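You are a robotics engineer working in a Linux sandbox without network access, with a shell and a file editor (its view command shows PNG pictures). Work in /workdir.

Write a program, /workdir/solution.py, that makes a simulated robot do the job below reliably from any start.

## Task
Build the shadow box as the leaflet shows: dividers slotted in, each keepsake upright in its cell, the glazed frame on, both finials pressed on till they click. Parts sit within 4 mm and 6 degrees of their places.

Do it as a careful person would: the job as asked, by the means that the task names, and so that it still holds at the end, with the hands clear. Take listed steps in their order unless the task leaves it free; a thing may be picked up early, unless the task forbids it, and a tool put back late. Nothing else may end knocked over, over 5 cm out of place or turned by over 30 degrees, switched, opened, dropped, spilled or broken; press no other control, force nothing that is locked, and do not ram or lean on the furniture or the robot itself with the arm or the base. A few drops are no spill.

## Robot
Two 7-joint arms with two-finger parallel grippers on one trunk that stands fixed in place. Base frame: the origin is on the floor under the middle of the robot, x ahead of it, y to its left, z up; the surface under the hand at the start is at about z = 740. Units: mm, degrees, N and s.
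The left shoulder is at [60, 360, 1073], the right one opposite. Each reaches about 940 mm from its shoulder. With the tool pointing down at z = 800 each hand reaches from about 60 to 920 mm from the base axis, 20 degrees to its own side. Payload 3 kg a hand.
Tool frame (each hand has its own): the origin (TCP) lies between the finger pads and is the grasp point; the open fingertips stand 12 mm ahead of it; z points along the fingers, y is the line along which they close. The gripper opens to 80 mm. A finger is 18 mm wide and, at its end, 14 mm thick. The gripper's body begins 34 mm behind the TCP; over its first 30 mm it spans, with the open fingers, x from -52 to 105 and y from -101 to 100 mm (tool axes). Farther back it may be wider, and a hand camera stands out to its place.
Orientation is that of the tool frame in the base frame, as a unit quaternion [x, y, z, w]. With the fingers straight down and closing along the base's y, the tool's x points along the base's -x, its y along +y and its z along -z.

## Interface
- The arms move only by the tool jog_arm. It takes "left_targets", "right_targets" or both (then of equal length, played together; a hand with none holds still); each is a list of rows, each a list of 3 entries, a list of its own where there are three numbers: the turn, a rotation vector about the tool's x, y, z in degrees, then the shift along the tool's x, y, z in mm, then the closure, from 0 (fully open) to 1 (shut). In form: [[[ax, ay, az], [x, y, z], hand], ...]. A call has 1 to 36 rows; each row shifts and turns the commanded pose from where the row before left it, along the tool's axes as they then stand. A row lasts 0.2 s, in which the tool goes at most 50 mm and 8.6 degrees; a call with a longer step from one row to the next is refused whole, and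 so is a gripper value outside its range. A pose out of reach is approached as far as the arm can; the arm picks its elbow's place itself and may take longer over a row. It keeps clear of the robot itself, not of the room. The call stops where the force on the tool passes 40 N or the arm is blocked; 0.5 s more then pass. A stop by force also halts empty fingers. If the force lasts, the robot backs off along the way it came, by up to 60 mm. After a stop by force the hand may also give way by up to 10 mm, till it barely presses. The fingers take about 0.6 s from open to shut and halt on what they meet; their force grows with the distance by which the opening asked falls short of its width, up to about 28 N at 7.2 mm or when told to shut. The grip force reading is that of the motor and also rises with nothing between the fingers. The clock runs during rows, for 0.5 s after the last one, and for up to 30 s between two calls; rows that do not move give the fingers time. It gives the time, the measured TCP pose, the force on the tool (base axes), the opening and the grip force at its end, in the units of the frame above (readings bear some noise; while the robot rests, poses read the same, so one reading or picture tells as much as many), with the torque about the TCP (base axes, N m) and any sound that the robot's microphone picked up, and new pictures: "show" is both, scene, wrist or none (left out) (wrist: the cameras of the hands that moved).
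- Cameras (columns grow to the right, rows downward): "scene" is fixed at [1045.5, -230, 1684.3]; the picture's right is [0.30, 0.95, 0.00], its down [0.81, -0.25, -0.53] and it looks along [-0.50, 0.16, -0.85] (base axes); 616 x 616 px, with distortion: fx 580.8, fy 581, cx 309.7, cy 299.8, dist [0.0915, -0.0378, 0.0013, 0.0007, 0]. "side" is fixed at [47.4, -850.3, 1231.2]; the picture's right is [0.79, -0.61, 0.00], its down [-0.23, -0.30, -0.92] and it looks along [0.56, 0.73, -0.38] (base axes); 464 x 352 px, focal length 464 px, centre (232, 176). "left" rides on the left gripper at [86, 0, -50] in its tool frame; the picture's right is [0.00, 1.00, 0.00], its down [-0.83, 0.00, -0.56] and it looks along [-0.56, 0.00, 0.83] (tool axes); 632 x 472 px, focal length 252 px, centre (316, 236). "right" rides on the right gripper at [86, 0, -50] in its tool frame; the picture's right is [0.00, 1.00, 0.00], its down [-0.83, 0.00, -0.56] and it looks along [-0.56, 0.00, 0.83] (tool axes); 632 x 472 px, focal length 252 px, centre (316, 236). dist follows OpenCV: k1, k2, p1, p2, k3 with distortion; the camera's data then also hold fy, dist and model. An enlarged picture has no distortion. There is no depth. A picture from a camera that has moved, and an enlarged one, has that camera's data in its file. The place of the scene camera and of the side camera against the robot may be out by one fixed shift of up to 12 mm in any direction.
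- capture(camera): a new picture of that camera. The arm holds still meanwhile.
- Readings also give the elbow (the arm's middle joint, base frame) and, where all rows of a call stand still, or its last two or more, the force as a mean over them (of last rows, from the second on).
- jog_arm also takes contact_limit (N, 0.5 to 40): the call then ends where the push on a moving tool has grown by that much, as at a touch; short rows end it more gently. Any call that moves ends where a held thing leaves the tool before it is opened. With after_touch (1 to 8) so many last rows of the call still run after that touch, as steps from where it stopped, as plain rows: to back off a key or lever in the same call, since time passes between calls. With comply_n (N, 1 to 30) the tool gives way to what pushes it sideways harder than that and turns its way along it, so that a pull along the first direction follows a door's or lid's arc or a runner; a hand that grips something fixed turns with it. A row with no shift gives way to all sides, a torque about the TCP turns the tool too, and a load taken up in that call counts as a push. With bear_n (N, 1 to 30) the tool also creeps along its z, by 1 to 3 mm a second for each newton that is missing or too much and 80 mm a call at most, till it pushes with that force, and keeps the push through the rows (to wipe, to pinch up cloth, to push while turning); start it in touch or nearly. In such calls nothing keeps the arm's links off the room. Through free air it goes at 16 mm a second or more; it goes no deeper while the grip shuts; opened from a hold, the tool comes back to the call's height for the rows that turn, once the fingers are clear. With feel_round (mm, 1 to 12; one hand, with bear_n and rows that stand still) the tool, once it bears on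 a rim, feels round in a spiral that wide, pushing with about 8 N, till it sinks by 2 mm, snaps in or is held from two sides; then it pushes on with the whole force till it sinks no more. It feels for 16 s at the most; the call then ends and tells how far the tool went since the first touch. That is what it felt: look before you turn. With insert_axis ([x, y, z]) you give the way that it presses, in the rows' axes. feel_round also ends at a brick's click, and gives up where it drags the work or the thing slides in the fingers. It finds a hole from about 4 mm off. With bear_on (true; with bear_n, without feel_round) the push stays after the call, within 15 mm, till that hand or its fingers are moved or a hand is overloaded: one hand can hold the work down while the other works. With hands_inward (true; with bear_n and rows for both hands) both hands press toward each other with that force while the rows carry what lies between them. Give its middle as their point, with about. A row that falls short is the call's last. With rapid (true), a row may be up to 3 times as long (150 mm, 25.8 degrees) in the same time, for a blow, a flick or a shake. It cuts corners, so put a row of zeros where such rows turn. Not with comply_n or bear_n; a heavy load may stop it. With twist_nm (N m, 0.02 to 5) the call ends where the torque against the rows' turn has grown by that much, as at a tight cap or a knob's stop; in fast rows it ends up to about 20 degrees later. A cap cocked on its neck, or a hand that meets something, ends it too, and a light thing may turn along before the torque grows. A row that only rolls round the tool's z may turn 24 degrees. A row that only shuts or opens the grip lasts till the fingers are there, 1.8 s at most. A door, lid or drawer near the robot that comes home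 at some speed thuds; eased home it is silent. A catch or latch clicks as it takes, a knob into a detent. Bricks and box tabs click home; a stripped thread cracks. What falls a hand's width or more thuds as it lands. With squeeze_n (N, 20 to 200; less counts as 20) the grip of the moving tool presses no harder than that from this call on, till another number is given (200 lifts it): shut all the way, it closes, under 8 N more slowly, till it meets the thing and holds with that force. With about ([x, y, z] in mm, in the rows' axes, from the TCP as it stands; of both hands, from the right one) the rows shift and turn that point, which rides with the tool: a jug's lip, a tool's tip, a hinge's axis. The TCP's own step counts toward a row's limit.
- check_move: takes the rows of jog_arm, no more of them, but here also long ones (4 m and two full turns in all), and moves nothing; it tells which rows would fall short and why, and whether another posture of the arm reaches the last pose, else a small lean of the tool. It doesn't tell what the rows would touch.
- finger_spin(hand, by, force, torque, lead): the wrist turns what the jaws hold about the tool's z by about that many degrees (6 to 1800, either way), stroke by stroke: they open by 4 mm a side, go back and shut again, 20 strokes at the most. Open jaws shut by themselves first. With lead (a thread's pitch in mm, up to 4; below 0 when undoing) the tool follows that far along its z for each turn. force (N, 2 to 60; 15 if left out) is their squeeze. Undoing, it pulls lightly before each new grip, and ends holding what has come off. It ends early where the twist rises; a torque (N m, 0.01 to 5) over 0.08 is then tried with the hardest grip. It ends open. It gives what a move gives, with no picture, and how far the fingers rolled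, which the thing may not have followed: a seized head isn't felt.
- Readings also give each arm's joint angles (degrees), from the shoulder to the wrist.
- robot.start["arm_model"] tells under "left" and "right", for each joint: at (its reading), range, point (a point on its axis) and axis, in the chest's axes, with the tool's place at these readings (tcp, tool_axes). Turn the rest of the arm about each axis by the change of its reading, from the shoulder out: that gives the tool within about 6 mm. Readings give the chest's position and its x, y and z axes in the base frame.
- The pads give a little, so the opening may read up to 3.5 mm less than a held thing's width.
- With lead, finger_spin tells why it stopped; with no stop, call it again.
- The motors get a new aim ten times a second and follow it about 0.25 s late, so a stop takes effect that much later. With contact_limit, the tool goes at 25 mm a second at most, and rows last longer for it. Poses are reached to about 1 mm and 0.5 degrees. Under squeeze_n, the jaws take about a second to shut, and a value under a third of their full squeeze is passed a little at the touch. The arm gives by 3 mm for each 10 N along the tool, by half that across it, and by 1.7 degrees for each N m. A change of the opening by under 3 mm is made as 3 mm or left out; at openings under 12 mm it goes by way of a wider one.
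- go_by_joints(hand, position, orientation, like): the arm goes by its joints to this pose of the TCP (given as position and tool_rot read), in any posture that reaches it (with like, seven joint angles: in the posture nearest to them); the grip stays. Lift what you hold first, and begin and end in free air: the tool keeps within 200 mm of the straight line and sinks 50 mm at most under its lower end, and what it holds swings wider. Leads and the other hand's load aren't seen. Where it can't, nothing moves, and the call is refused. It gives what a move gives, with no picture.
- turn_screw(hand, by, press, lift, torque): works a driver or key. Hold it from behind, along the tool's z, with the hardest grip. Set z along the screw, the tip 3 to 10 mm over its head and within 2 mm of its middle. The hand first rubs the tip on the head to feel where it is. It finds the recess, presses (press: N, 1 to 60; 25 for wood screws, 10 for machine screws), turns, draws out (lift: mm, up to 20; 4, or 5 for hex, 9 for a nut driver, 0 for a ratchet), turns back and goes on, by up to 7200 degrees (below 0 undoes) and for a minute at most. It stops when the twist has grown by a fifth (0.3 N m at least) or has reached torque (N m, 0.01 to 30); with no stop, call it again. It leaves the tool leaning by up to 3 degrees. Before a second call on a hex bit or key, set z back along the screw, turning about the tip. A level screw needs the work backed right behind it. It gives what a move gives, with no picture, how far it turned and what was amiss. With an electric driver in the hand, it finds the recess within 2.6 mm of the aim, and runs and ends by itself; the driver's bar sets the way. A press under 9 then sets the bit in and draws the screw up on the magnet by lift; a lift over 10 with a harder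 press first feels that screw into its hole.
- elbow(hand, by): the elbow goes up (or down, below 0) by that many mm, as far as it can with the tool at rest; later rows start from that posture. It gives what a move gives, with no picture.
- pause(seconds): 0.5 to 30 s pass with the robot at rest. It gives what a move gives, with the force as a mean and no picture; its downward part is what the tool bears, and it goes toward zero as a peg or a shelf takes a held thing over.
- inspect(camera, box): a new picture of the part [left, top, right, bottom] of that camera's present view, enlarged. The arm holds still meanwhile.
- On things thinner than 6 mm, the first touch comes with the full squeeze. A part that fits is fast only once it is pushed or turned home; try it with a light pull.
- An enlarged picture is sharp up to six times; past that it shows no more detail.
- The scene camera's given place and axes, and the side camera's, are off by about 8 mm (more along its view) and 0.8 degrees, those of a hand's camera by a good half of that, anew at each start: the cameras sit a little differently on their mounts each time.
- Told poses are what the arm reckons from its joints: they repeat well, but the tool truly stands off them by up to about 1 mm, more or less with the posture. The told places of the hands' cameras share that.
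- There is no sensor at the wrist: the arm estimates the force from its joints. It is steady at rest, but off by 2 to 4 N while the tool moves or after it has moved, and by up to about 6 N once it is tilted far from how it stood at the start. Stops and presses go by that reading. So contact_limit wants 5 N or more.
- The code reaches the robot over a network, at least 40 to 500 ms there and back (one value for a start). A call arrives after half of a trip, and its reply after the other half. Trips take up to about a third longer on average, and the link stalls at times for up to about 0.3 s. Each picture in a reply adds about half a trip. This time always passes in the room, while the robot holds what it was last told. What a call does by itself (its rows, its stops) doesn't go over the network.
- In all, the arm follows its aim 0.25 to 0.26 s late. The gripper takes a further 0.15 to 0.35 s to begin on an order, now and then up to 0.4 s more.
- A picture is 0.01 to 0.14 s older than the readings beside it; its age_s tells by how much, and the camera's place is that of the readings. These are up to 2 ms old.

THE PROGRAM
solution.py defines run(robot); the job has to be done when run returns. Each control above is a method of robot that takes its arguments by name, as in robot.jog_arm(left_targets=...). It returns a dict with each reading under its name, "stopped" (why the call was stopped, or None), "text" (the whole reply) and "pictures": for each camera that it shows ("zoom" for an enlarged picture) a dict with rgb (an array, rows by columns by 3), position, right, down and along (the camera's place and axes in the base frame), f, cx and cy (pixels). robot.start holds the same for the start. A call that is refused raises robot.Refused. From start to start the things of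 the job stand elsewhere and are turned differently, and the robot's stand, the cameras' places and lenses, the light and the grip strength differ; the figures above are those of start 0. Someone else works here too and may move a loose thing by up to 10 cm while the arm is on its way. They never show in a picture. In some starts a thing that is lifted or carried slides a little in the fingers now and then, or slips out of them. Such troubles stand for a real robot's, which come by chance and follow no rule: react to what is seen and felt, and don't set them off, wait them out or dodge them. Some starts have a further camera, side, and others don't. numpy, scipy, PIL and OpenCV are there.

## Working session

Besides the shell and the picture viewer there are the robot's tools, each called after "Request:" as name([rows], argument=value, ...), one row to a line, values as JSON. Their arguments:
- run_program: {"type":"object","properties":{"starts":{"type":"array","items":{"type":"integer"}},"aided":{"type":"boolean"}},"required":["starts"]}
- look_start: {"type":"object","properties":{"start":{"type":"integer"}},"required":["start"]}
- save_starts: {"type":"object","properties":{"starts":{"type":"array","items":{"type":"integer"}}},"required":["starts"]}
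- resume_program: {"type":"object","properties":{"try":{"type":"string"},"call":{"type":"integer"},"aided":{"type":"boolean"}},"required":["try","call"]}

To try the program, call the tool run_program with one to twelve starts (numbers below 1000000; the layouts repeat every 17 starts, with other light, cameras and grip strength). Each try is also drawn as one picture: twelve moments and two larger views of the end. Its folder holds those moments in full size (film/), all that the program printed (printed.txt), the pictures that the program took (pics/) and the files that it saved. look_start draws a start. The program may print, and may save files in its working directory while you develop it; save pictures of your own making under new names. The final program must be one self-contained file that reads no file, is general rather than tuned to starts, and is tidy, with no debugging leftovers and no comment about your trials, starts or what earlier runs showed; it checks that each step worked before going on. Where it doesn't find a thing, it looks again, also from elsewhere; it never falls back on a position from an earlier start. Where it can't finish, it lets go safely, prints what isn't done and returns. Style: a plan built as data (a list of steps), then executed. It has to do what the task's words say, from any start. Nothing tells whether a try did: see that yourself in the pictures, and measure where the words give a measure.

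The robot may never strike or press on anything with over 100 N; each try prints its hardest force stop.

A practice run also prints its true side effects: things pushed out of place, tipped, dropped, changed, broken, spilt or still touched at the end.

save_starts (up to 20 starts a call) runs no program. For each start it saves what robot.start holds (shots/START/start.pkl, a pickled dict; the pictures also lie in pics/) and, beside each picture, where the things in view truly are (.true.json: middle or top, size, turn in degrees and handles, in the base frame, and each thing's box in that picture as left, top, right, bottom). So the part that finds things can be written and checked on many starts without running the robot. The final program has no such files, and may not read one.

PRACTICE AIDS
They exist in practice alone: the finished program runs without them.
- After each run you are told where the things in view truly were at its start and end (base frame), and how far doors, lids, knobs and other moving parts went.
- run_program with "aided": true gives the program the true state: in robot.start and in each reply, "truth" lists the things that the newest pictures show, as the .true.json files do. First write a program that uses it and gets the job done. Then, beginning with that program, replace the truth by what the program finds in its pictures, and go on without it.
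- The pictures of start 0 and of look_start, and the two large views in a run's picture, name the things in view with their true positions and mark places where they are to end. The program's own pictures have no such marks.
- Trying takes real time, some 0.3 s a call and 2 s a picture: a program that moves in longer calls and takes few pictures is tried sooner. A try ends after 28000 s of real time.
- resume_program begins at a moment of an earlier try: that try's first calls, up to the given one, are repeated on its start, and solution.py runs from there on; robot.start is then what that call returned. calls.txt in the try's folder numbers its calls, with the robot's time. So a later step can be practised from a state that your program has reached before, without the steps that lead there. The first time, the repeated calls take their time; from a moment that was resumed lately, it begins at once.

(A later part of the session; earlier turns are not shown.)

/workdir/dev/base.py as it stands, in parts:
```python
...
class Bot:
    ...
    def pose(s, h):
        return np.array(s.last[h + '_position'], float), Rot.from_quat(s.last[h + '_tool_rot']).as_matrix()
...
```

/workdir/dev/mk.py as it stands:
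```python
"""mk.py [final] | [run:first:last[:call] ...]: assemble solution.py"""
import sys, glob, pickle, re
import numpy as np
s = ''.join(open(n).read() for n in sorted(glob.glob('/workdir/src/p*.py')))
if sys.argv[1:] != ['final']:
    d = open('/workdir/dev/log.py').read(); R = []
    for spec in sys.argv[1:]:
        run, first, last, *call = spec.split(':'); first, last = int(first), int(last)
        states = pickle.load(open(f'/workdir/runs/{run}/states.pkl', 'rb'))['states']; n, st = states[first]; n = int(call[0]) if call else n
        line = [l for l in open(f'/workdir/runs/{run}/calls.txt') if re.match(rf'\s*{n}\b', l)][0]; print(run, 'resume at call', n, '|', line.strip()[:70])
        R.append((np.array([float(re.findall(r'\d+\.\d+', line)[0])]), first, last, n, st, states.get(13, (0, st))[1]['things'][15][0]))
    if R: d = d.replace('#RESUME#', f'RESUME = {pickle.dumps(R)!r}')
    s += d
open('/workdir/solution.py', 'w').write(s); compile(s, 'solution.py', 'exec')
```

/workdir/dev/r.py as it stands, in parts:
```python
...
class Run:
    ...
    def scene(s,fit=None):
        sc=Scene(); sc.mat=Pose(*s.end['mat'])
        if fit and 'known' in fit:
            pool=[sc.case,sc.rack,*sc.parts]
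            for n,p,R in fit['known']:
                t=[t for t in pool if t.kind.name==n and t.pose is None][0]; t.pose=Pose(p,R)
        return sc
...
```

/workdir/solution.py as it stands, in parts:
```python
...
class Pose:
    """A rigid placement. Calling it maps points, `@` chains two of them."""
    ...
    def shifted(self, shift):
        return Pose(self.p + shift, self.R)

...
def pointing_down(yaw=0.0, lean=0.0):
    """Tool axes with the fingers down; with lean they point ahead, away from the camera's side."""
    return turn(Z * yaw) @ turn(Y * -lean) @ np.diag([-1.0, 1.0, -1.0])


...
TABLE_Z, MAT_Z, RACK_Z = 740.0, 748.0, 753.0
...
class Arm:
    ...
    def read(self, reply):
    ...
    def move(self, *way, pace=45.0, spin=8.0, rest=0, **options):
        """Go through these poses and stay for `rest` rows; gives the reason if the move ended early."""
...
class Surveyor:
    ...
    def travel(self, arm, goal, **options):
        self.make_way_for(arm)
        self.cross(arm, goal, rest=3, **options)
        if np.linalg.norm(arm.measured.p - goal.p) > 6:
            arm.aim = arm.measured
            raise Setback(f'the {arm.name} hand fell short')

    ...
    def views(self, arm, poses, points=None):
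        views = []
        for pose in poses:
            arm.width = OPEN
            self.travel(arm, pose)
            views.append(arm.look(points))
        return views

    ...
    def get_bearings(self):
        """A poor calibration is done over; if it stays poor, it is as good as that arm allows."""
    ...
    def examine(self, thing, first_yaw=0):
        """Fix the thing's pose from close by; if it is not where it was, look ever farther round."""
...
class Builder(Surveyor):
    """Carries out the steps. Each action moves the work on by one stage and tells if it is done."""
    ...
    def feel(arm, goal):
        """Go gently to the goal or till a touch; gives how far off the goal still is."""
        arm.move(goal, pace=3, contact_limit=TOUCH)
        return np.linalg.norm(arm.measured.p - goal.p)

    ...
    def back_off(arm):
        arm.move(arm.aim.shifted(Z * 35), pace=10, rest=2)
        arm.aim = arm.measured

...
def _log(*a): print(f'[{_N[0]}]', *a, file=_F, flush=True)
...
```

Request:
run_program(starts=[309,310,311,312,313,314,315,316], aided=true)

```text
start 309: the program ran to its end; ended at 1990 s after 1093 calls; force stops 0; side effects: none; picture: runs/079_start309/film.png
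truly, at the start (base frame, mm): shadow box case middle [639.0, -80.0, 774.0], turned 179.0 degrees; long teal divider middle [644.0, 220.0, 766.0], turned -90.0 degrees; short yellow divider middle [712.0, 220.0, 766.0], turned -90.0 degrees; long teal divider middle [678.0, 220.0, 766.0], turned -90.0 degrees; short yellow divider middle [746.0, 220.0, 766.0], turned -90.0 degrees; red cotton reel middle [438.0, -140.0, 760.0], turned -33.0 degrees; white watch face middle [504.0, 171.0, 753.0], turned 36.0 degrees; tiny green ink bottle middle [567.0, 186.0, 760.0], turned 102.0 degrees; orange toadstool middle [493.0, 250.0, 761.0], turned 81.0 degrees; pink cast rose middle [490.0, -190.0, 757.0], turned -90.0 degrees; blue thimble middle [516.0, 348.0, 759.0], turned 118.0 degrees; gold cog middle [508.0, -270.0, 754.0], turned 134.0 degrees; purple china knob middle [477.0, 9.0, 759.0], turned -134.0 degrees; small brown nest middle [442.0, 187.0, 760.0], turned -21.0 degrees; glazed gold frame middle [674.0, -404.0, 754.0], turned 174.0 degrees; black finial middle [452.0, -73.0, 756.0], turned 163.0 degrees
truly, at the end (base frame, mm): shadow box case middle [640.0, -79.0, 774.0], turned 178.0 degrees; long teal divider middle [640.0, -99.0, 767.0], turned -1.0 degrees; short yellow divider middle [607.0, -69.0, 767.0], turned -92.0 degrees; long teal divider middle [642.0, -41.0, 767.0], turned -2.0 degrees; short yellow divider middle [674.0, -71.0, 767.0], turned -92.0 degrees; red cotton reel middle [705.0, -128.0, 766.0], turned 19.0 degrees; white watch face middle [650.0, -63.0, 759.0], turned -151.0 degrees; tiny green ink bottle middle [583.0, 1.0, 766.0], turned -98.0 degrees; orange toadstool middle [706.0, -71.0, 767.0], turned 25.0 degrees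; pink cast rose middle [490.0, -190.0, 757.0], turned -90.0 degrees; blue thimble middle [575.0, -67.0, 765.0], turned 39.0 degrees; gold cog middle [709.0, -13.0, 760.0], turned -120.0 degrees; purple china knob middle [642.0, -11.0, 765.0], turned 170.0 degrees; small brown nest middle [442.0, 187.0, 760.0], turned -21.0 degrees; glazed gold frame middle [674.0, -404.0, 754.0], turned 173.0 degrees; black finial middle [452.0, -73.0, 756.0], turned 163.0 degrees
1674s cpu 192s n 1093 FAILED [4, 5]; FINAL ; 263:SLIP 4; 304:fingers met something on their way to in; 323:aside ink bottle; 333:slide; 350:aside ink bottle; 357:slide; 374:aside ink bottle; 382:slide; 399:aside ink bottle; 408:slide; 425:aside ink bottle; 434:slide; 451:aside ink bottle; 460:slide; 477:aside ink bottle; 482:slide; 499:aside ink bott

start 310: the program ran to its end; ended at 2480 s after 1423 calls; force stops 0; side effects: none; picture: runs/079_start310/film.png
truly, at the start (base frame, mm): shadow box case middle [500.0, -50.0, 774.0], turned -90.0 degrees; long teal divider middle [494.0, 220.0, 766.0], turned -90.0 degrees; short yellow divider middle [562.0, 220.0, 766.0], turned -90.0 degrees; long teal divider middle [528.0, 220.0, 766.0], turned -90.0 degrees; short yellow divider middle [596.0, 220.0, 766.0], turned -90.0 degrees; red cotton reel middle [314.0, 121.0, 760.0], turned 121.0 degrees; white watch face middle [385.0, 247.0, 753.0], turned -166.0 degrees; tiny green ink bottle middle [319.0, 229.0, 760.0], turned 132.0 degrees; orange toadstool middle [368.0, 383.0, 757.0], turned 82.0 degrees; pink cast rose middle [264.0, -344.0, 749.0], turned 91.0 degrees; blue thimble middle [343.0, -57.0, 759.0], turned 101.0 degrees; gold cog middle [422.0, 149.0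, 754.0], turned -81.0 degrees; purple china knob middle [322.0, -110.0, 759.0], turned -85.0 degrees; small brown nest middle [321.0, 311.0, 760.0], turned -105.0 degrees; glazed gold frame middle [510.0, -325.0, 754.0], turned -90.0 degrees; black finial middle [327.0, -193.0, 756.0], turned -31.0 degrees
truly, at the end (base frame, mm): shadow box case middle [504.0, -48.0, 774.0], turned -90.0 degrees; long teal divider middle [523.0, -48.0, 767.0], turned -90.0 degrees; short yellow divider middle [494.0, -82.0, 767.0], turned 0.0 degrees; long teal divider middle [465.0, -48.0, 767.0], turned -90.0 degrees; short yellow divider middle [494.0, -14.0, 767.0], turned 0.0 degrees; red cotton reel middle [552.0, 12.0, 768.0], turned -93.0 degrees; white watch face middle [552.0, -48.0, 759.0], turned -166.0 degrees; tiny green ink bottle middle [551.0, -113.0, 766.0], turned 130.0 degrees; orange toadstool middle [486.0, 11.0, 767.0], turned -123.0 degrees; pink cast rose middle [497.0, -67.0, 769.0], turned -174.0 degrees; blue thimble middle [420.0, -126.0, 764.0], turned -177.0 degrees; gold cog middle [437.0, 19.0, 760.0], turned -81.0 degrees; purple china knob middle [436.0, -48.0, 765.0], turned -49.0 degrees; small brown nest middle [321.0, 311.0, 760.0], turned -105.0 degrees; glazed gold frame middle [510.0, -325.0, 754.0], turned -90.0 degrees; black finial middle [327.0, -193.0, 756.0], turned -31.0 degrees
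2182s cpu 320s n 1423 FAILED [6, 7, 8, 9]; FINAL cotton[-0.5 -6.   1.5]t90 rose[  2.5 -19.    6.2]t63 toadst[-8.5 -7.   0. ]t180; 359:SLIP 6; 390:aside cotton reel; 390:no hand can get at cotton reel; 409:aside cotton reel; 415:slide; 432:aside cotton reel; 441:slide; 458:aside cotton reel; 467:slide; 484:aside cotton reel; 493:slide; 510:aside cotto

start 311: the program ran to its end; ended at 2178 s after 1382 calls; force stops 0; side effects: none; picture: runs/079_start311/film.png
truly, at the start (base frame, mm): shadow box case middle [500.0, -50.0, 774.0], turned -90.0 degrees; long teal divider middle [494.0, 220.0, 766.0], turned -90.0 degrees; short yellow divider middle [562.0, 220.0, 766.0], turned -90.0 degrees; long teal divider middle [528.0, 220.0, 766.0], turned -90.0 degrees; short yellow divider middle [596.0, 220.0, 766.0], turned -90.0 degrees; red cotton reel middle [355.0, 113.0, 760.0], turned 80.0 degrees; white watch face middle [318.0, -64.0, 753.0], turned 73.0 degrees; tiny green ink bottle middle [288.0, 88.0, 760.0], turned -112.0 degrees; orange toadstool middle [454.0, 322.0, 761.0], turned 59.0 degrees; pink cast rose middle [278.0, -152.0, 754.0], turned 103.0 degrees; blue thimble middle [366.0, 316.0, 759.0], turned 175.0 degrees; gold cog middle [305.0, -309.0, 754.0], turned 174.0 degrees; purple china knob middle [315.0, 255.0, 759.0], turned 65.0 degrees; small brown nest middle [300.0, 175.0, 760.0], turned -56.0 degrees; glazed gold frame middle [510.0, -325.0, 754.0], turned -90.0 degrees; black finial middle [277.0, 30.0, 748.0], turned -25.0 degrees
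truly, at the end (base frame, mm): shadow box case middle [499.0, -49.0, 774.0], turned -89.0 degrees; long teal divider middle [519.0, -49.0, 767.0], turned -89.0 degrees; short yellow divider middle [490.0, -83.0, 767.0], turned 1.0 degrees; long teal divider middle [461.0, -50.0, 767.0], turned -89.0 degrees; short yellow divider middle [490.0, -16.0, 767.0], turned 1.0 degrees; red cotton reel middle [489.0, 16.0, 768.0], turned 81.0 degrees; white watch face middle [433.0, -49.0, 759.0], turned 107.0 degrees; tiny green ink bottle middle [548.0, -115.0, 766.0], turned 41.0 degrees; orange toadstool middle [454.0, 322.0, 761.0], turned 59.0 degrees; pink cast rose middle [490.0, -48.0, 763.0], turned 72.0 degrees; blue thimble middle [490.0, -115.0, 765.0], turned 140.0 degrees; gold cog middle [414.0, -63.0, 773.0], turned 89.0 degrees; purple china knob middle [315.0, 255.0, 759.0], turned 65.0 degrees; small brown nest middle [431.0, -116.0, 766.0], turned -55.0 degrees; glazed gold frame middle [510.0, -325.0, 754.0], turned -90.0 degrees; black finial middle [277.0, 30.0, 748.0], turned -25.0 degrees
1952s cpu 308s n 1382 FAILED [5, 6, 12]; FINAL cotton[-57.3  -1.8   1.5]t90; 266:SLIP 4; 341:aside ink bottle; 350:slide; 367:aside ink bottle; 401:aside ink bottle; 491:SLIP 5; 521:aside watch face; 529:slide; 733:watch face was not found; 764:SLIP 6; 794:aside cotton reel; 800:slide; 817:aside cotton reel; 828:slide; 845:aside cotton reel; 854:slid

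start 312: the program ran to its end; ended at 2540 s after 1268 calls; force stops 1, the hardest at 52 N; side effects: none; picture: runs/079_start312/film.png
truly, at the start (base frame, mm): shadow box case middle [500.0, -50.0, 774.0], turned -90.0 degrees; long teal divider middle [494.0, 220.0, 766.0], turned -90.0 degrees; short yellow divider middle [562.0, 220.0, 766.0], turned -90.0 degrees; long teal divider middle [528.0, 220.0, 766.0], turned -90.0 degrees; short yellow divider middle [596.0, 220.0, 766.0], turned -90.0 degrees; red cotton reel middle [315.0, -377.0, 760.0], turned 155.0 degrees; white watch face middle [455.0, 380.0, 750.0], turned -46.0 degrees; tiny green ink bottle middle [254.0, 222.0, 752.0], turned -26.0 degrees; orange toadstool middle [348.0, 338.0, 761.0], turned 159.0 degrees; pink cast rose middle [277.0, -116.0, 753.0], turned 162.0 degrees; blue thimble middle [577.0, 89.0, 759.0], turned 42.0 degrees; gold cog middle [318.0, -38.0, 754.0], turned 88.0 degrees; purple china knob middle [310.0, 124.0, 759.0], turned -148.0 degrees; small brown nest middle [367.0, 222.0, 760.0], turned -79.0 degrees; glazed gold frame middle [510.0, -325.0, 754.0], turned -90.0 degrees; black finial middle [368.0, -141.0, 756.0], turned -93.0 degrees
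truly, at the end (base frame, mm): shadow box case middle [501.0, -51.0, 774.0], turned -90.0 degrees; long teal divider middle [461.0, -51.0, 767.0], turned -90.0 degrees; short yellow divider middle [491.0, -85.0, 767.0], turned 0.0 degrees; long teal divider middle [519.0, -51.0, 767.0], turned -90.0 degrees; short yellow divider middle [491.0, -18.0, 767.0], turned 0.0 degrees; red cotton reel middle [315.0, -377.0, 760.0], turned 155.0 degrees; white watch face middle [557.0, 25.0, 759.0], turned 136.0 degrees; tiny green ink bottle middle [343.0, -262.0, 761.0], turned -27.0 degrees; orange toadstool middle [492.0, 15.0, 767.0], turned 122.0 degrees; pink cast rose middle [445.0, -47.0, 769.0], turned 158.0 degrees; blue thimble middle [489.0, -117.0, 765.0], turned 42.0 degrees; gold cog middle [434.0, 15.0, 760.0], turned 88.0 degrees; purple china knob middle [384.0, 136.0, 759.0], turned -157.0 degrees; small brown nest middle [432.0, -117.0, 766.0], turned -80.0 degrees; glazed gold frame middle [510.0, -325.0, 754.0], turned -90.0 degrees; black finial middle [368.0, -141.0, 756.0], turned -93.0 degrees
2128s cpu 325s n 1268 FAILED [4, 5, 8]; FINAL rose[-46.5   4.    6.2]t48; 241:aside ink bottle; 302:SLIP 4; 327:aside ink bottle; 336:slide; 354:aside ink bottle; 367:slide; 386:aside ink bottle; 395:fingers met something on their way to in; 414:aside ink bottle; 421:fingers met something on their way to in; 438:aside ink bottle; 447:fingers met some

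start 313: the program ran to its end; ended at 1913 s after 1174 calls; force stops 1, the hardest at 40 N; side effects: none; picture: runs/079_start313/film.png
truly, at the start (base frame, mm): shadow box case middle [600.0, 0.0, 774.0], turned -90.0 degrees; long teal divider middle [594.0, 270.0, 766.0], turned -90.0 degrees; short yellow divider middle [662.0, 270.0, 766.0], turned -90.0 degrees; long teal divider middle [628.0, 270.0, 766.0], turned -90.0 degrees; short yellow divider middle [696.0, 270.0, 766.0], turned -90.0 degrees; red cotton reel middle [370.0, 57.0, 756.0], turned -87.0 degrees; white watch face middle [380.0, 293.0, 752.0], turned 73.0 degrees; tiny green ink bottle middle [418.0, 224.0, 760.0], turned -129.0 degrees; orange toadstool middle [433.0, 172.0, 761.0], turned 165.0 degrees; pink cast rose middle [386.0, -335.0, 757.0], turned 98.0 degrees; blue thimble middle [581.0, 446.0, 749.0], turned -1.0 degrees; gold cog middle [646.0, -167.0, 754.0], turned 123.0 degrees; purple china knob middle [510.0, -146.0, 759.0], turned -110.0 degrees; small brown nest middle [523.0, 155.0, 760.0], turned -89.0 degrees; glazed gold frame middle [649.0, -356.0, 754.0], turned -158.0 degrees; black finial middle [427.0, -181.0, 756.0], turned -141.0 degrees
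truly, at the end (base frame, mm): shadow box case middle [598.0, -1.0, 774.0], turned -90.0 degrees; long teal divider middle [560.0, -1.0, 767.0], turned -90.0 degrees; short yellow divider middle [589.0, -35.0, 767.0], turned 0.0 degrees; long teal divider middle [618.0, -1.0, 767.0], turned -90.0 degrees; short yellow divider middle [589.0, 33.0, 767.0], turned 0.0 degrees; red cotton reel middle [647.0, 64.0, 766.0], turned -87.0 degrees; white watch face middle [598.0, 57.0, 759.0], turned 17.0 degrees; tiny green ink bottle middle [646.0, -67.0, 766.0], turned -129.0 degrees; orange toadstool middle [433.0, 172.0, 761.0], turned 165.0 degrees; pink cast rose middle [589.0, -1.0, 763.0], turned 165.0 degrees; blue thimble middle [587.0, -68.0, 765.0], turned 62.0 degrees; gold cog middle [646.0, -167.0, 754.0], turned 123.0 degrees; purple china knob middle [531.0, -1.0, 765.0], turned -134.0 degrees; small brown nest middle [529.0, -68.0, 766.0], turned -88.0 degrees; glazed gold frame middle [649.0, -356.0, 754.0], turned -158.0 degrees; black finial middle [427.0, -181.0, 756.0], turned -141.0 degrees
1702s cpu 230s n 1174 FAILED [5]; FINAL ; 315:SLIP 5; 352:aside watch face; 359:watch face has been moved; 557:watch face was not found; 614:aside thimble; 671:SLIP 7; 706:aside thimble; 803:SLIP 8; 833:aside rose; 843:slide; 860:aside rose; 865:relay; 1018:SLIP 11; 1037:aside china knob; 1044:slide; 1061:aside china knob; 1070:slide; 1087:aside chin

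start 314: the program ran to its end; ended at 1827 s after 1078 calls; force stops 1, the hardest at 40 N; side effects: none; picture: runs/079_start314/film.png
truly, at the start (base frame, mm): shadow box case middle [650.0, -50.0, 774.0], turned -90.0 degrees; long teal divider middle [644.0, 220.0, 766.0], turned -90.0 degrees; short yellow divider middle [712.0, 220.0, 766.0], turned -90.0 degrees; long teal divider middle [678.0, 220.0, 766.0], turned -90.0 degrees; short yellow divider middle [746.0, 220.0, 766.0], turned -90.0 degrees; red cotton reel middle [426.0, 29.0, 758.0], turned -137.0 degrees; white watch face middle [541.0, 235.0, 753.0], turned 14.0 degrees; tiny green ink bottle middle [466.0, 187.0, 760.0], turned -132.0 degrees; orange toadstool middle [497.0, 108.0, 761.0], turned -108.0 degrees; pink cast rose middle [436.0, -288.0, 757.0], turned -119.0 degrees; blue thimble middle [457.0, 273.0, 759.0], turned -120.0 degrees; gold cog middle [419.0, -114.0, 750.0], turned 152.0 degrees; purple china knob middle [447.0, -52.0, 759.0], turned -89.0 degrees; small brown nest middle [493.0, 326.0, 760.0], turned 117.0 degrees; glazed gold frame middle [638.0, -349.0, 754.0], turned -4.0 degrees; black finial middle [425.0, -336.0, 748.0], turned 60.0 degrees
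truly, at the end (base frame, mm): shadow box case middle [651.0, -48.0, 774.0], turned -91.0 degrees; long teal divider middle [613.0, -47.0, 767.0], turned -91.0 degrees; short yellow divider middle [642.0, -82.0, 767.0], turned -1.0 degrees; long teal divider middle [671.0, -49.0, 767.0], turned -91.0 degrees; short yellow divider middle [642.0, -15.0, 767.0], turned -1.0 degrees; red cotton reel middle [700.0, 18.0, 766.0], turned -86.0 degrees; white watch face middle [701.0, -49.0, 759.0], turned 12.0 degrees; tiny green ink bottle middle [700.0, -115.0, 766.0], turned 134.0 degrees; orange toadstool middle [645.0, 19.0, 767.0], turned -73.0 degrees; pink cast rose middle [642.0, -47.0, 763.0], turned -84.0 degrees; blue thimble middle [640.0, -114.0, 765.0], turned -86.0 degrees; gold cog middle [585.0, 20.0, 760.0], turned 155.0 degrees; purple china knob middle [447.0, -52.0, 759.0], turned -89.0 degrees; small brown nest middle [585.0, -47.0, 765.0], turned 102.0 degrees; glazed gold frame middle [638.0, -349.0, 754.0], turned -4.0 degrees; black finial middle [425.0, -336.0, 748.0], turned 60.0 degrees
1583s cpu 185s n 1078 FAILED [10]; FINAL cotton[-0.6  0.9 -0.5]t180; 254:SLIP 4; 381:SLIP 5; 474:SLIP 6; 499:aside cotton reel; 505:slide; 720:SLIP 10; 809:aside nest; 823:slide; 840:aside nest; 849:slide; 866:aside nest; 875:slide; 892:aside nest; 897:slide; 914:aside nest; 923:slide; 940:aside nest; 947:slide; 964:aside nest; 972:slide; 989:aside n

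start 315: the program ran to its end; ended at 2469 s after 1261 calls; force stops 1, the hardest at 40 N; side effects: none; picture: runs/079_start315/film.png
truly, at the start (base frame, mm): shadow box case middle [649.0, 0.0, 774.0], turned -90.0 degrees; long teal divider middle [644.0, 270.0, 766.0], turned -90.0 degrees; short yellow divider middle [712.0, 270.0, 766.0], turned -90.0 degrees; long teal divider middle [678.0, 270.0, 766.0], turned -90.0 degrees; short yellow divider middle [746.0, 270.0, 766.0], turned -90.0 degrees; red cotton reel middle [490.0, -70.0, 760.0], turned -90.0 degrees; white watch face middle [501.0, 303.0, 753.0], turned 93.0 degrees; tiny green ink bottle middle [540.0, 395.0, 760.0], turned 80.0 degrees; orange toadstool middle [659.0, 403.0, 761.0], turned 79.0 degrees; pink cast rose middle [420.0, -25.0, 749.0], turned 149.0 degrees; blue thimble middle [422.0, 164.0, 751.0], turned -88.0 degrees; gold cog middle [444.0, 62.0, 754.0], turned 139.0 degrees; purple china knob middle [463.0, -167.0, 759.0], turned 104.0 degrees; small brown nest middle [481.0, 200.0, 760.0], turned 103.0 degrees; glazed gold frame middle [660.0, -275.0, 754.0], turned -90.0 degrees; black finial middle [613.0, -130.0, 756.0], turned 179.0 degrees
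truly, at the end (base frame, mm): shadow box case middle [647.0, 1.0, 774.0], turned -90.0 degrees; long teal divider middle [609.0, 1.0, 767.0], turned -90.0 degrees; short yellow divider middle [637.0, -33.0, 767.0], turned 0.0 degrees; long teal divider middle [666.0, 1.0, 767.0], turned -90.0 degrees; short yellow divider middle [638.0, 34.0, 767.0], turned 0.0 degrees; red cotton reel middle [696.0, 68.0, 766.0], turned -110.0 degrees; white watch face middle [636.0, 54.0, 759.0], turned -97.0 degrees; tiny green ink bottle middle [696.0, -64.0, 766.0], turned -78.0 degrees; orange toadstool middle [659.0, 403.0, 761.0], turned 79.0 degrees; pink cast rose middle [637.0, 0.0, 763.0], turned -175.0 degrees; blue thimble middle [648.0, -79.0, 764.0], turned -159.0 degrees; gold cog middle [579.0, 68.0, 760.0], turned 139.0 degrees; purple china knob middle [463.0, -167.0, 759.0], turned 104.0 degrees; small brown nest middle [589.0, -3.0, 766.0], turned 49.0 degrees; glazed gold frame middle [660.0, -275.0, 754.0], turned -90.0 degrees; black finial middle [613.0, -130.0, 756.0], turned 179.0 degrees
1919s cpu 213s n 1261 FAILED [5, 7, 10]; FINAL thimbl[ 10.5 -14.   -1. ]t96 finial[-24.5 -28.  -47. ]t0; 21:right camera did not make out case; 242:stopped in row 4 (left hand): held thing; 317:SLIP 4; 347:aside ink bottle; 356:slide; 373:aside ink bottle; 380:slide; 397:aside ink bottle; 401:relay; 460:fingers missed ink bottle; 486:ink bottle has b

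start 316: the program ran to its end; ended at 1728 s after 1035 calls; force stops 0; side effects: none; picture: runs/079_start316/film.png
truly, at the start (base frame, mm): shadow box case middle [550.0, 0.0, 774.0], turned -90.0 degrees; long teal divider middle [544.0, 270.0, 766.0], turned -90.0 degrees; short yellow divider middle [612.0, 270.0, 766.0], turned -90.0 degrees; long teal divider middle [578.0, 270.0, 766.0], turned -90.0 degrees; short yellow divider middle [646.0, 270.0, 766.0], turned -90.0 degrees; red cotton reel middle [324.0, -238.0, 757.0], turned 108.0 degrees; white watch face middle [426.0, 231.0, 753.0], turned -76.0 degrees; tiny green ink bottle middle [398.0, 411.0, 760.0], turned -159.0 degrees; orange toadstool middle [405.0, 299.0, 761.0], turned 177.0 degrees; pink cast rose middle [414.0, -343.0, 757.0], turned -35.0 degrees; blue thimble middle [453.0, 360.0, 759.0], turned 41.0 degrees; gold cog middle [325.0, 45.0, 751.0], turned -32.0 degrees; purple china knob middle [408.0, 159.0, 759.0], turned -41.0 degrees; small brown nest middle [343.0, 301.0, 760.0], turned -34.0 degrees; glazed gold frame middle [560.0, -275.0, 754.0], turned -90.0 degrees; black finial middle [349.0, -327.0, 756.0], turned 26.0 degrees
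truly, at the end (base frame, mm): shadow box case middle [549.0, -1.0, 774.0], turned -90.0 degrees; long teal divider middle [511.0, -1.0, 767.0], turned -90.0 degrees; short yellow divider middle [540.0, -35.0, 767.0], turned 0.0 degrees; long teal divider middle [569.0, -1.0, 767.0], turned -90.0 degrees; short yellow divider middle [541.0, 32.0, 767.0], turned 0.0 degrees; red cotton reel middle [597.0, 64.0, 766.0], turned 105.0 degrees; white watch face middle [596.0, -2.0, 759.0], turned -75.0 degrees; tiny green ink bottle middle [597.0, -68.0, 766.0], turned 127.0 degrees; orange toadstool middle [540.0, 64.0, 767.0], turned -148.0 degrees; pink cast rose middle [414.0, -343.0, 757.0], turned -35.0 degrees; blue thimble middle [546.0, 10.0, 765.0], turned 14.0 degrees; gold cog middle [483.0, 65.0, 760.0], turned -29.0 degrees; purple china knob middle [482.0, -1.0, 765.0], turned -6.0 degrees; small brown nest middle [481.0, -67.0, 766.0], turned -36.0 degrees; glazed gold frame middle [560.0, -275.0, 754.0], turned -90.0 degrees; black finial middle [349.0, -327.0, 756.0], turned 26.0 degrees
1639s cpu 271s n 1035 FAILED [7]; FINAL ; 267:SLIP 4; 297:aside ink bottle; 306:slide; 323:aside ink bottle; 354:aside ink bottle; 448:SLIP 5; 542:SLIP 6; 574:aside cotton reel; 583:slide; 660:SLIP 7; 685:aside thimble; 691:slide; 703:aside thimble; 709:slide; 721:aside thimble; 727:slide; 739:aside thimble; 748:slide; 760:aside thimble; 769:slide; 7
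```

```bash
cd /workdir; for s in 309 310 311 312 313 314 315 316; do echo "=== $s"; grep -E "DROPPED|FAILED|SETBACK|slide from|picked|STEP|passed its" runs/079_start$s/log.txt | grep -v "SETBACK SLIP" | sed 's/array//g; s/stopped in row [0-9]* ([a-z]* hand)://; s/(the readings.*//; s/the //g' | tr -s ' ' | awk '/DROPPED/{on=1; printf "\n%s\n    ",$0; next} /STEP/{on=0} on{ $1=""; sub(/slide from/,"S"); sub(/short.*/,""); sub(/fingers met something.*/,"met"); sub(/SETBACK/,"!"); sub(/FAILED.*\[\(\(/,"FAILED "); sub(/jog.*passed its limit/,"FS"); printf "%s;",$0}'; echo; done
```

```text
=== 309

[263] DROPPED ink bottle cell [66. 58. 6.] [(([ 73.1, -56.6, 18. ]), 180)]
     ! met; S [ 72.1 -58.1 18.5] 180; S [ 71.1 -58.6 18.5] 180; S [ 71.2 -58.9 17.8] 179; S [ 71.6 -59. 17.6] 179; S [ 71.3 -58.6 17.7] 179; S [ 71.3 -59. 17.7] 179; S [ 71.6 -59.1 17.4] 179; S [ 71.6 -58.9 17.7] 179; ! met; FAILED stand in ink bottle at (66, 58) met;
[541] DROPPED watch face cell [ 0. 58. 6.] [(([-7.7, -6.1, 11. ]), 180)]
     ! watch face was not found; FAILED [-7.8, -6.1, 11. ]), 180)];
[816] DROPPED thimble cell [66. 0. 6.] [(([ 87.1, -39.9, 35. ]), 49)]
     picked w 15.7 ; picked w 17.8 ;
[1026] DROPPED cog cell [-66. -58. 6.] [(([47.1, 94. , 40. ]), 0)]
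     picked w 15.0 ;
=== 310

[359] DROPPED cotton reel cell [-66. 58. 6.] [(([-83.1, 46.7, 20. ]), 90)]
     S [-83.8 47.7 19.6] 89; ! no hand can get at cotton reel; S [-83.3 47. 20. ] 90; S [-73.1 47.9 20. ] 90; S [-79. 48. 20.] 90; S [-69.1 47.9 20. ] 90; S [-82.1 50.4 20. ] 90; S [-58.7 54.9 20. ] 90; S [-72.4 57.5 20. ] 90; S [-51.2 56.3 20. ] 90; ! no hand can get at cotton reel; FAILED [-60.6, 57. , 20. ]), 90)];
[632] DROPPED thimble cell [66. 0. 6.] [(([ 78.8, -74.9, 16. ]), 96)]
     S [ 77.3 -74.9 15.4] 95; ! no hand can get at thimble; S [ 77.3 -74.5 15.4] 95; ! no hand can get at thimble; FAILED [ 78.8, -75.6, 16. ]), 96)];
[711] DROPPED rose cell [0. 0. 6.] [(([19.1, -6.9, 21. ]), 65)]
     S [18. -6.6 21.3] 68; S [18. -6.2 21.3] 68; S [17.4 -9.6 21.2] 60; S [17.1 -6.7 21.1] 59; S [17.4 -5.7 21.3] 59; ! met; S [18.1 -8.5 21.3] 68; S [16. -5. 17.8] 72; S [18.2 -9.6 21.3] 68; ! met; FAILED stand in rose at (0, 0) met;
[1055] DROPPED toadstool cell [-66. 0. 6.] [(([-60.9, -12.5, 19. ]), 180)]
     S [-61.4 -11.1 19. ] 180; S [-61.3 -10.9 19. ] 180; S [-60.9 -9.5 19. ] 180; S [-61.1 -9. 19. ] 180; S [-60.7 -8.9 19. ] 180; S [-60.4 -9.2 19. ] 180; S [-60.1 -8.6 19. ] 180; S [-59.9 -8.8 19. ] 180; S [-59.7 -9. 19. ] 180; FAILED [-58.7, -9.6, 19. ]), 180)];
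[1359] DROPPED cog cell [-66. -58. 6.] [(([-106.4, -63.1, 40. ]), 0)]
     picked w 14.9 ;
=== 311

[266] DROPPED ink bottle cell [66. 58. 6.] [(([-10.3, 2.8, 19. ]), 119)]
     picked w 14.4 ; S [68.1 58.2 19.5] 91; picked w 24.5 ; picked w 25.6 ; picked w 13.7 ;
[491] DROPPED watch face cell [ 0. 58. 6.] [(([ 5.8, -65.6, 11. ]), 180)]
     S [ 5.6 -65.4 10.7] 179; ! watch face was not found; FAILED [ -1.1, -57.9, 11. ]), 180)];
[764] DROPPED cotton reel cell [-66. 58. 6.] [(([-80.1, 11.2, 20. ]), 90)]
     S [-80.6 12. 20. ] 90; S [-56. 2. 20.] 90; S [-56.1 0.9 20. ] 90; S [-67.7 2.5 20. ] 90; S [-55.7 -1.4 20. ] 90; S [-62. -0.1 20. ] 90; S [-65.1 0.4 20. ] 90; ! no hand can get at cotton reel; S [-65.4 -0.1 20. ] 90; ! no hand can get at cotton reel; FAILED [-65.5, -0.8, 20. ]), 90)];
[1061] DROPPED rose cell [0. 0. 6.] [(([ -9.6, -63.9, 34. ]), 90)]
     picked w 32.0 ; picked w 31.3 ;
[1236] DROPPED cog cell [-66. -58. 6.] [(([ 12.6, -76.5, 25. ]), 76)]
     ! cog was not found; FAILED [ 12.4, -76.9, 25. ]), 76)];
=== 312

[302] DROPPED ink bottle cell [66. 58. 6.] [(([-14., -3., 19.]), 90)]
     S [-19.6 -4.9 19.2] 0; S [-9.5 -8. 19.5] 89; ! met; ! met; ! met; ! met; picked w 26.9 ; picked w 25.2 ; ! met; FAILED stand in ink bottle at (66, 58) met;
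[581] DROPPED watch face cell [ 0. 58. 6.] [(([-76.6, 65.7, 11. ]), 180)]
     ! watch face was not found; FAILED [-76.6, 65.7, 11. ]), 180)];
[884] DROPPED rose cell [0. 0. 6.] [(([-11.8, -47.1, 21. ]), 63)]
     S [-12.4 -46.7 20.1] 62; S [ -4. -47.5 21.3] 62; S [-11.8 -45.5 20.8] 53; S [-12. -48.4 21.3] 68; S [ -4.4 -44.6 20.5] 47; S [ -4.7 -44.8 20.7] 45; S [ -4.4 -44.7 20.9] 46; S [ -4.6 -44.9 20.8] 45; S [ -4.3 -45.1 21. ] 44; FAILED [ -4.6, -46. , 20. ]), 44)];
=== 313

[315] DROPPED watch face cell [ 0. 58. 6.] [(([-60.1, -16.6, 24. ]), 68)]
     ! watch face has been moved; ! watch face was not found; FAILED [-60.8, -16.4, 24. ]), 68)];
[671] DROPPED thimble cell [66. 0. 6.] [(([-65.7, -69.5, 16. ]), 96)]
     picked w 19.6 ; picked w 17.8 ;
[803] DROPPED rose cell [0. 0. 6.] [(([ 60. , -57.6, 15. ]), 180)]
     S [ 61.4 -56.5 13.3] 176; picked w 24.1 ; picked w 31.4 ; picked w 31.4 ;
[1018] DROPPED china knob cell [ 0. -58. 6.] [(([ 17. , -67.7, 20. ]), 90)]
     S [ 17.4 -66.9 20.1] 89; S [ -6.2 -65.9 17.5] 180; picked w 20.4 ; picked w 28.5 ; picked w 28.1 ;
=== 314

[254] DROPPED ink bottle cell [66. 58. 6.] [(([-10.5, -1.5, 18. ]), 0)]
     picked w 13.7 ; picked w 13.7 ; FS at 40 N;
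[381] DROPPED watch face cell [ 0. 58. 6.] [(([-28.2, 41.3, 38. ]), 0)]
     picked w 33.6 ;
[474] DROPPED cotton reel cell [-66. 58. 6.] [(([-60.4, -69.5, 18. ]), 180)]
     S [-61.7 -68.9 18.5] 0; picked w 26.6 ;
[720] DROPPED nest cell [ 66. -58. 6.] [(([ 10.9, -57.6, 18. ]), 139)]
     S [ 10. -57.4 17.9] 141; S [ 8.7 -61.3 17.8] 136; S [ 8.5 -59.1 17.8] 136; S [ 7.9 -59.3 18.1] 136; S [ 7.6 -59.5 18.1] 137; S [ 6.4 -59.3 17.6] 136; S [ 4.1 -58.9 18.1] 137; S [ 4.1 -57.7 17.9] 137; S [ 1.9 -58.7 17. ] 136; FAILED [ 1.8, -56.4, 17. ]), 138)];
=== 315

[317] DROPPED ink bottle cell [66. 58. 6.] [(([-51.6, 11.1, 20. ]), 145)]
     S [-52.4 10.6 19.5] 144; S [-58.9 5.6 17.3] 180; picked w 25.1 ; picked w 13.7 ; FS at 40 N; ! fingers missed ink bottle; ! ink bottle has been moved; picked w 13.7 ;
[585] DROPPED watch face cell [ 0. 58. 6.] [(([-52.3, -2. , 11. ]), 180)]
     ! watch face was not found; FAILED [-52.3, -1.8, 11. ]), 180)];
[856] DROPPED thimble cell [66. 0. 6.] [(([79.9, 11.2, 16. ]), 96)]
     S [79.8 10.9 15.4] 95; ! no hand can get at thimble; S [79.9 10.5 15.4] 95; ! no hand can get at thimble; FAILED [80. , 11.1, 16. ]), 96)];
[983] DROPPED nest cell [ 66. -58. 6.] [(([ -6.4, -42.5, 18. ]), 138)]
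     S [ -6.7 -43.7 17.9] 142; S [ -6.1 -44.4 17.9] 142; S [ -5.1 -45.6 17.9] 142; S [ -1.5 -46.7 17.9] 141; S [ -3.9 -47.5 17.9] 141; S [-10.1 -47.6 17.9] 141; S [ -5.2 -49.5 17.9] 141; S [ -3.2 -49.6 17.9] 142; S [ -0.2 -50.1 17.9] 141; FAILED [ 4. , -48.1, 18. ]), 139)];
[1242] DROPPED cog cell [-66. -58. 6.] [(([-66.9, -58.3, 12. ]), 0)]
    
=== 316

[267] DROPPED ink bottle cell [66. 58. 6.] [(([-59.8, -3. , 19. ]), 119)]
     S [-59.1 -3.3 18.2] 119; picked w 24.1 ; picked w 25.6 ; picked w 13.4 ;
[448] DROPPED watch face cell [ 0. 58. 6.] [(([-102.6, -25.1, 39. ]), 0)]
     picked w 33.7 ;
[542] DROPPED cotton reel cell [-66. 58. 6.] [(([ 62.6, -64.2, 18. ]), 0)]
     S [ 62.2 -64.2 18.5] 0; picked w 26.4 ;
[660] DROPPED thimble cell [66. 0. 6.] [(([-18. , 9.4, 17. ]), 0)]
     S [-17.7 10.1 17. ] 0; S [-17.6 9.6 16.8] 0; S [-16.2 8.9 17. ] 0; S [-16.2 9.4 16.9] 0; S [-15.7 8.7 17. ] 0; S [-13.8 8. 17.1] 0; ! met; S [-12.8 7.1 17. ] 0; S [-12.1 6.4 16.9] 0; ! met; FAILED stand in thimble at (66, 0) met;
```

```bash
cd /workdir; for f in $(grep -l "passed its limit" runs/07[89]*/log.txt | grep -v 308); do echo "== $f"; grep -B5 -A2 "passed its limit" $f | tr -s ' ' | sed 's/(the readings.*//' | cut -c1-190; done; grep -E "calibrate|SETBACK" runs/079_start315/log.txt | head -12 | cut -c1-170; grep -h " hub " runs/079*/log.txt | awk '{print $4}' | sort | uniq -c
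```

```text
== runs/078_start302/log.txt
[1618] settle 3 [ 683.1 -104.6 796.3] yaw 0.0 tilt 0.0 up ratio 0.994
[1618] examined finial [ 683.1 -104.6 796.3] yaw 0.0 tilt 0.0 ERR [0.1 0.4 0.8] true tilt 0 yaw -2.0
[1618] misplacement [0.3 1.8]
[1624] align [0.1 0.1 0. ] [0.0, -0.34, 0.0, 0.23] aim [0. 0. 0.]
[1625] jog right {'contact_limit': 5} [683.4, -104.2, 824.7] F [-0.4, -1.1, -1.0] w 0.0 ["stopped in row 7 (right hand): TOUCH row's line, as far along as the tool got"]
[1626] jog right {'bear_n': 20} [685.2, -102.7, 823.7] F [-1.0, -1.5, 3.8] w 0.4 ['heard: snap', 'stopped in row 6 (right hand): the force on the tool passed its limit at 46 N 
[1627] STEP 15 press on the finial at (-103, 0)
[1636] round finial [1630, 1632, 1634, 1636] shift [-1. -0.1 0.5] tilt 6 like [2.2 2.2 2.4 2.3] ERR [-205.6 -80.2 -54. ] true tilt 0 yaw -2.0
== runs/078_start307/log.txt
[610] elbow {'hand': 'left', 'by': 250} [318.0, 281.1, 1255.9] [286.9, 238.0, 1272.9] ['left hand out of reach, approached as far as the arm can: row 1']
[615] align [-0.1 0.3 -0.7] [0.33, -0.17, 0.0, -0.32] aim [0. 0. 0.]
[616] shift_of cotton reel [0.2 0.1]
[617] jog left {'contact_limit': 7} [517.0, -12.6, 772.1] F [-0.4, 0.3, 1.1] w 42.1 []
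[619] picked w 30.0 short [-0.4 0. -0.4]
[622] jog left {} [469.9, 179.9, 810.5] F [0.7, 0.3, 1.9] w 38.6 ['stopped in row 6 (left hand): the force on the tool passed its limit at 42 N 
[622] SETBACK stopped in row 6 (left hand): the force on the tool passed its limit at 42 N 
[628] align [0.7 0.1 0.2] [0.01, 0.11, 0.0, 0.12] aim [0. 0. 0.]
[629] jog left {'contact_limit': 7} [516.9, -13.0, 770.5] F [-1.2, 0.7, 0.5] w 0.0 []
== runs/079_start312/log.txt
[287] edges case [285, 287] shift [-1.8 0.6 -0. ] -0.53 tilt 0.0 q 0.62 ERR [-0.7 -0.2 0.5] true tilt 0 yaw -90.0
[287] transfer left cost 2.4 open 28.5 drop 0 grip [ 0. 0. 29.5] pick [320.2 190.5 776.2] [0. 0. 0. 0.] put [ 550.1 -117.1 783.5] [ 0. -0. 0. -0.4]
[292] align [ 0.2 -0.5 0.8] [0.11, 0.23, -0.0, 0.0] aim [0. 0. 0.]
[293] shift_of ink bottle [1.2 0.1]
[294] jog left {'contact_limit': 7} [320.2, 190.4, 776.5] F [2.2, 2.7, 1.6] w 28.7 []
[295] jog left {} [319.6, 190.7, 777.7] F [0.2, 1.2, -0.7] w 13.6 ['stopped in row 2 (left hand): the force on the tool passed its limit at 52 N 
[296] picked w 13.6 short [-0.6 0. 1.5]
[302] DROPPED ink bottle cell [66. 58. 6.] [(array([-14., -3., 19.]), 90)]
== runs/079_start313/log.txt
[258] jog left {'contact_limit': 7} [418.5, 224.2, 778.0] F [1.8, -0.8, 0.3] w 28.1 []
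[260] picked w 13.7 short [0.1 0. 0.3]
[262] edges case [262] shift [ 0. 0.2 -0.4] 0.02 tilt 0.0 q 0.86 ERR [-0.3 -0.6 0.1] true tilt 0 yaw -90.0
[267] align [0.3 0.4 0.1] [0.23, -0.0, 0.0, -0.05] aim [0. 0. 0.]
[268] jog left {'contact_limit': 7} [646.2, -66.8, 783.7] F [1.1, 0.0, 1.1] w 13.7 []
[269] jog left {} [646.0, -66.5, 782.1] F [-0.6, 0.4, 1.4] w 20.7 ['stopped in row 1 (left hand): the force on the tool passed its limit at 40 N 
[275] edges case [273, 275] shift [ 0.1 0.2 -0. ] -0.02 tilt 0.0 q 0.76 ERR [-0.2 -0.6 0.5] true tilt 0 yaw -90.0
[275] edges case [273, 275] shift [ 0.1 0.2 -0. ] -0.02 tilt 0.0 q 0.76 ERR [-0.2 -0.6 0.5] true tilt 0 yaw -90.0
== runs/079_start314/log.txt
[326] jog right {'contact_limit': 7} [695.8, -112.8, 783.5] F [0.7, 1.2, 1.3] w 23.5 []
[328] picked w 13.7 short [0.5 0. 0.1]
[330] edges case [330] shift [-0.3 1. -0.2] 0.03 tilt 0.0 q 0.79 ERR [-0.3 2.3 0.3] true tilt 0 yaw -90.0
[335] align [-0.6 0.1 0. ] [-0.23, -0.23, 0.0, -0.19] aim [0. 0. 0.]
[336] jog right {'contact_limit': 7} [698.2, -115.8, 783.8] F [-0.6, 0.7, 4.4] w 13.4 []
[337] jog right {} [698.0, -115.8, 783.2] F [0.5, 1.4, 2.6] w 17.6 ['stopped in row 3 (right hand): the force on the tool passed its limit at 40 N 
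[343] edges case [341, 343] shift [-0.1 0.1 -0. ] 0.04 tilt 0.0 q 0.73 ERR [-0.2 1.4 0.5] true tilt 0 yaw -90.0
[343] edges case [341, 343] shift [-0.1 0.1 -0. ] 0.04 tilt 0.0 q 0.73 ERR [-0.2 1.4 0.5] true tilt 0 yaw -90.0
== runs/079_start315/log.txt
[455] edges case [453, 455] shift [-0.2 0.1 -0. ] -0.00 tilt 0.0 q 0.47 ERR [2.1 0.9 0.5] true tilt 0 yaw -90.0
[455] transfer right cost 0.1 open 28.5 drop 0 grip [ 0. 0. 29.5] pick [496.9 4.1 777.4] [0. 0. 0. 0.] put [698.9 -64.1 783.5] [ 0. 0. -0. 0.1]
[456] align [ 0.1 -0.3 0.2] [0.11, 0.23, -0.0, 0.0] aim [0. 0. 0.]
[457] shift_of ink bottle [ 0.4 -1.9]
[458] jog right {'contact_limit': 7} [497.5, 3.7, 777.1] F [1.9, 0.7, 0.2] w 28.1 []
[459] jog right {} [496.4, 3.6, 777.7] F [1.4, 0.9, -1.4] w 17.9 ['stopped in row 1 (right hand): the force on the tool passed its limit at 40 N 
[460] SETBACK the fingers missed the ink bottle
[467] edges case [465, 467] shift [ 0.3 0. -0. ] 0.00 tilt 0.0 q 0.47 ERR [2.3 0.9 0.5] true tilt 0 yaw -90.0
[21]   calibrate right [643.4   5.2 748.1] yaw 89.9 tilt 0.0 q 0.39 [ 0.3  1.4 -3.8] [-0.14, -0.1, -0.05, -0.02, 0.04, -0.04, -0.09]
[21]   calibrate right [642.2   3.  748. ] yaw 179.9 tilt 0.0 q 0.27 [ -3.   -6.4 -10.1] [-0.01, -0.01, 0.01, 0.01, 0.02, 0.04, -0.0]
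[21]   SETBACK the right camera did not make out the case
[45]   calibrate right [641.8   3.4 748. ] yaw 90.5 tilt 0.0 q 0.65 [ 1.7 -0.7 -3.2] [0.34, 0.12, 0.06, 0.03, -0.3, -0.36, 0.05]
[45]   calibrate right [643.4  10.2 748. ] yaw -178.4 tilt 0.0 q 0.13 [ -5.8  -1.6 -13.8] [-0.02, -0.1, 0.04, -0.13, -0.11, -0.22, 0.01]
[59]   calibrate left [639.4   0.1 747.8] yaw 89.8 tilt 0.0 q 0.92 [ 6.3  0.7 -5.9] [0.1, -0.06, 0.16, -0.11, 0.07, 0.0, 0.04]
[59]   calibrate left [662.6   1.6 748.1] yaw 179.9 tilt 0.0 q 0.33 [ 5.7 -2.6 21.6] [0.01, 0.0, -0.02, -0.03, -0.02, -0.07, 0.04]
[242]   SETBACK stopped in row 4 (left hand): the held thing left the tool; the commanded pose is now the measured one
[317]   SETBACK SLIP 4
[460]   SETBACK the fingers missed the ink bottle
[486]   SETBACK the ink bottle has been moved
[585]   SETBACK SLIP 5
     18 False
      6 True
```

```bash
cd /workdir; cat > dev/hook_bottle.py <<'E'
def _exp(s):
    s.get_bearings(); th = s.scene.parts[4]; s.examine(th); arm = th.views[0].arm; rng = np.random.default_rng(1); res = {}
    def where():
        t = [t for t in arm.robot.capture(camera=arm.name)['truth'] if 'bottle' in t['name']][0]; return np.array(t['centre'], float), t['tilt']
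    arm.width = 28; s.travel(arm, Pose(th.pose.p + Z * 50, pointing_down())); base = th.pose.p[2]
    for k in range(75):
        h = (17.5, 18.7, 19.5)[k % 3]; c, tilt = where()
        if tilt > 10: _SUM.append(f'tipped {k}'); break
        pick = Pose((*(c[:2] + rng.uniform(-1.5, 1.5, 2)), MAT_Z + h + 12 + rng.uniform(-1.2, 0.6)), pointing_down(rng.uniform(-15, 15)))
        arm.width = 28; arm.move(pick.shifted(Z * 16), rest=3); s.feel(arm, pick)
        arm.width = 0; a = arm.move(arm.aim, rest=2); w = arm.opening
        arm.move(arm.aim.shifted(Z * 12), pace=8, rest=1)
        s.feel(arm, Pose((*th.pose.p[:2], MAT_Z + h + 11), pick.R))
        arm.width = arm.opening + 4; b = arm.move(arm.aim, rest=2); s.back_off(arm)
        r = res.setdefault(h, [0, 0, 0, []]); r[0] += 1; r[1] += bool(a); r[2] += bool(b); r[3].append(w)
        _log('CYCLE', h, pick.p[2] - MAT_Z - 12, w, a and a[40:90], b and b[40:90])
    _SUM.append(str({h: (*r[:3], min(r[3]), max(r[3])) for h, r in res.items()}))
Builder.build = _exp
def _final(rb): pass
E
python dev/mk.py && cat dev/hook_bottle.py >> solution.py && python -c "compile(open('solution.py').read(),'s','exec')"
```

```text
(no output)
```

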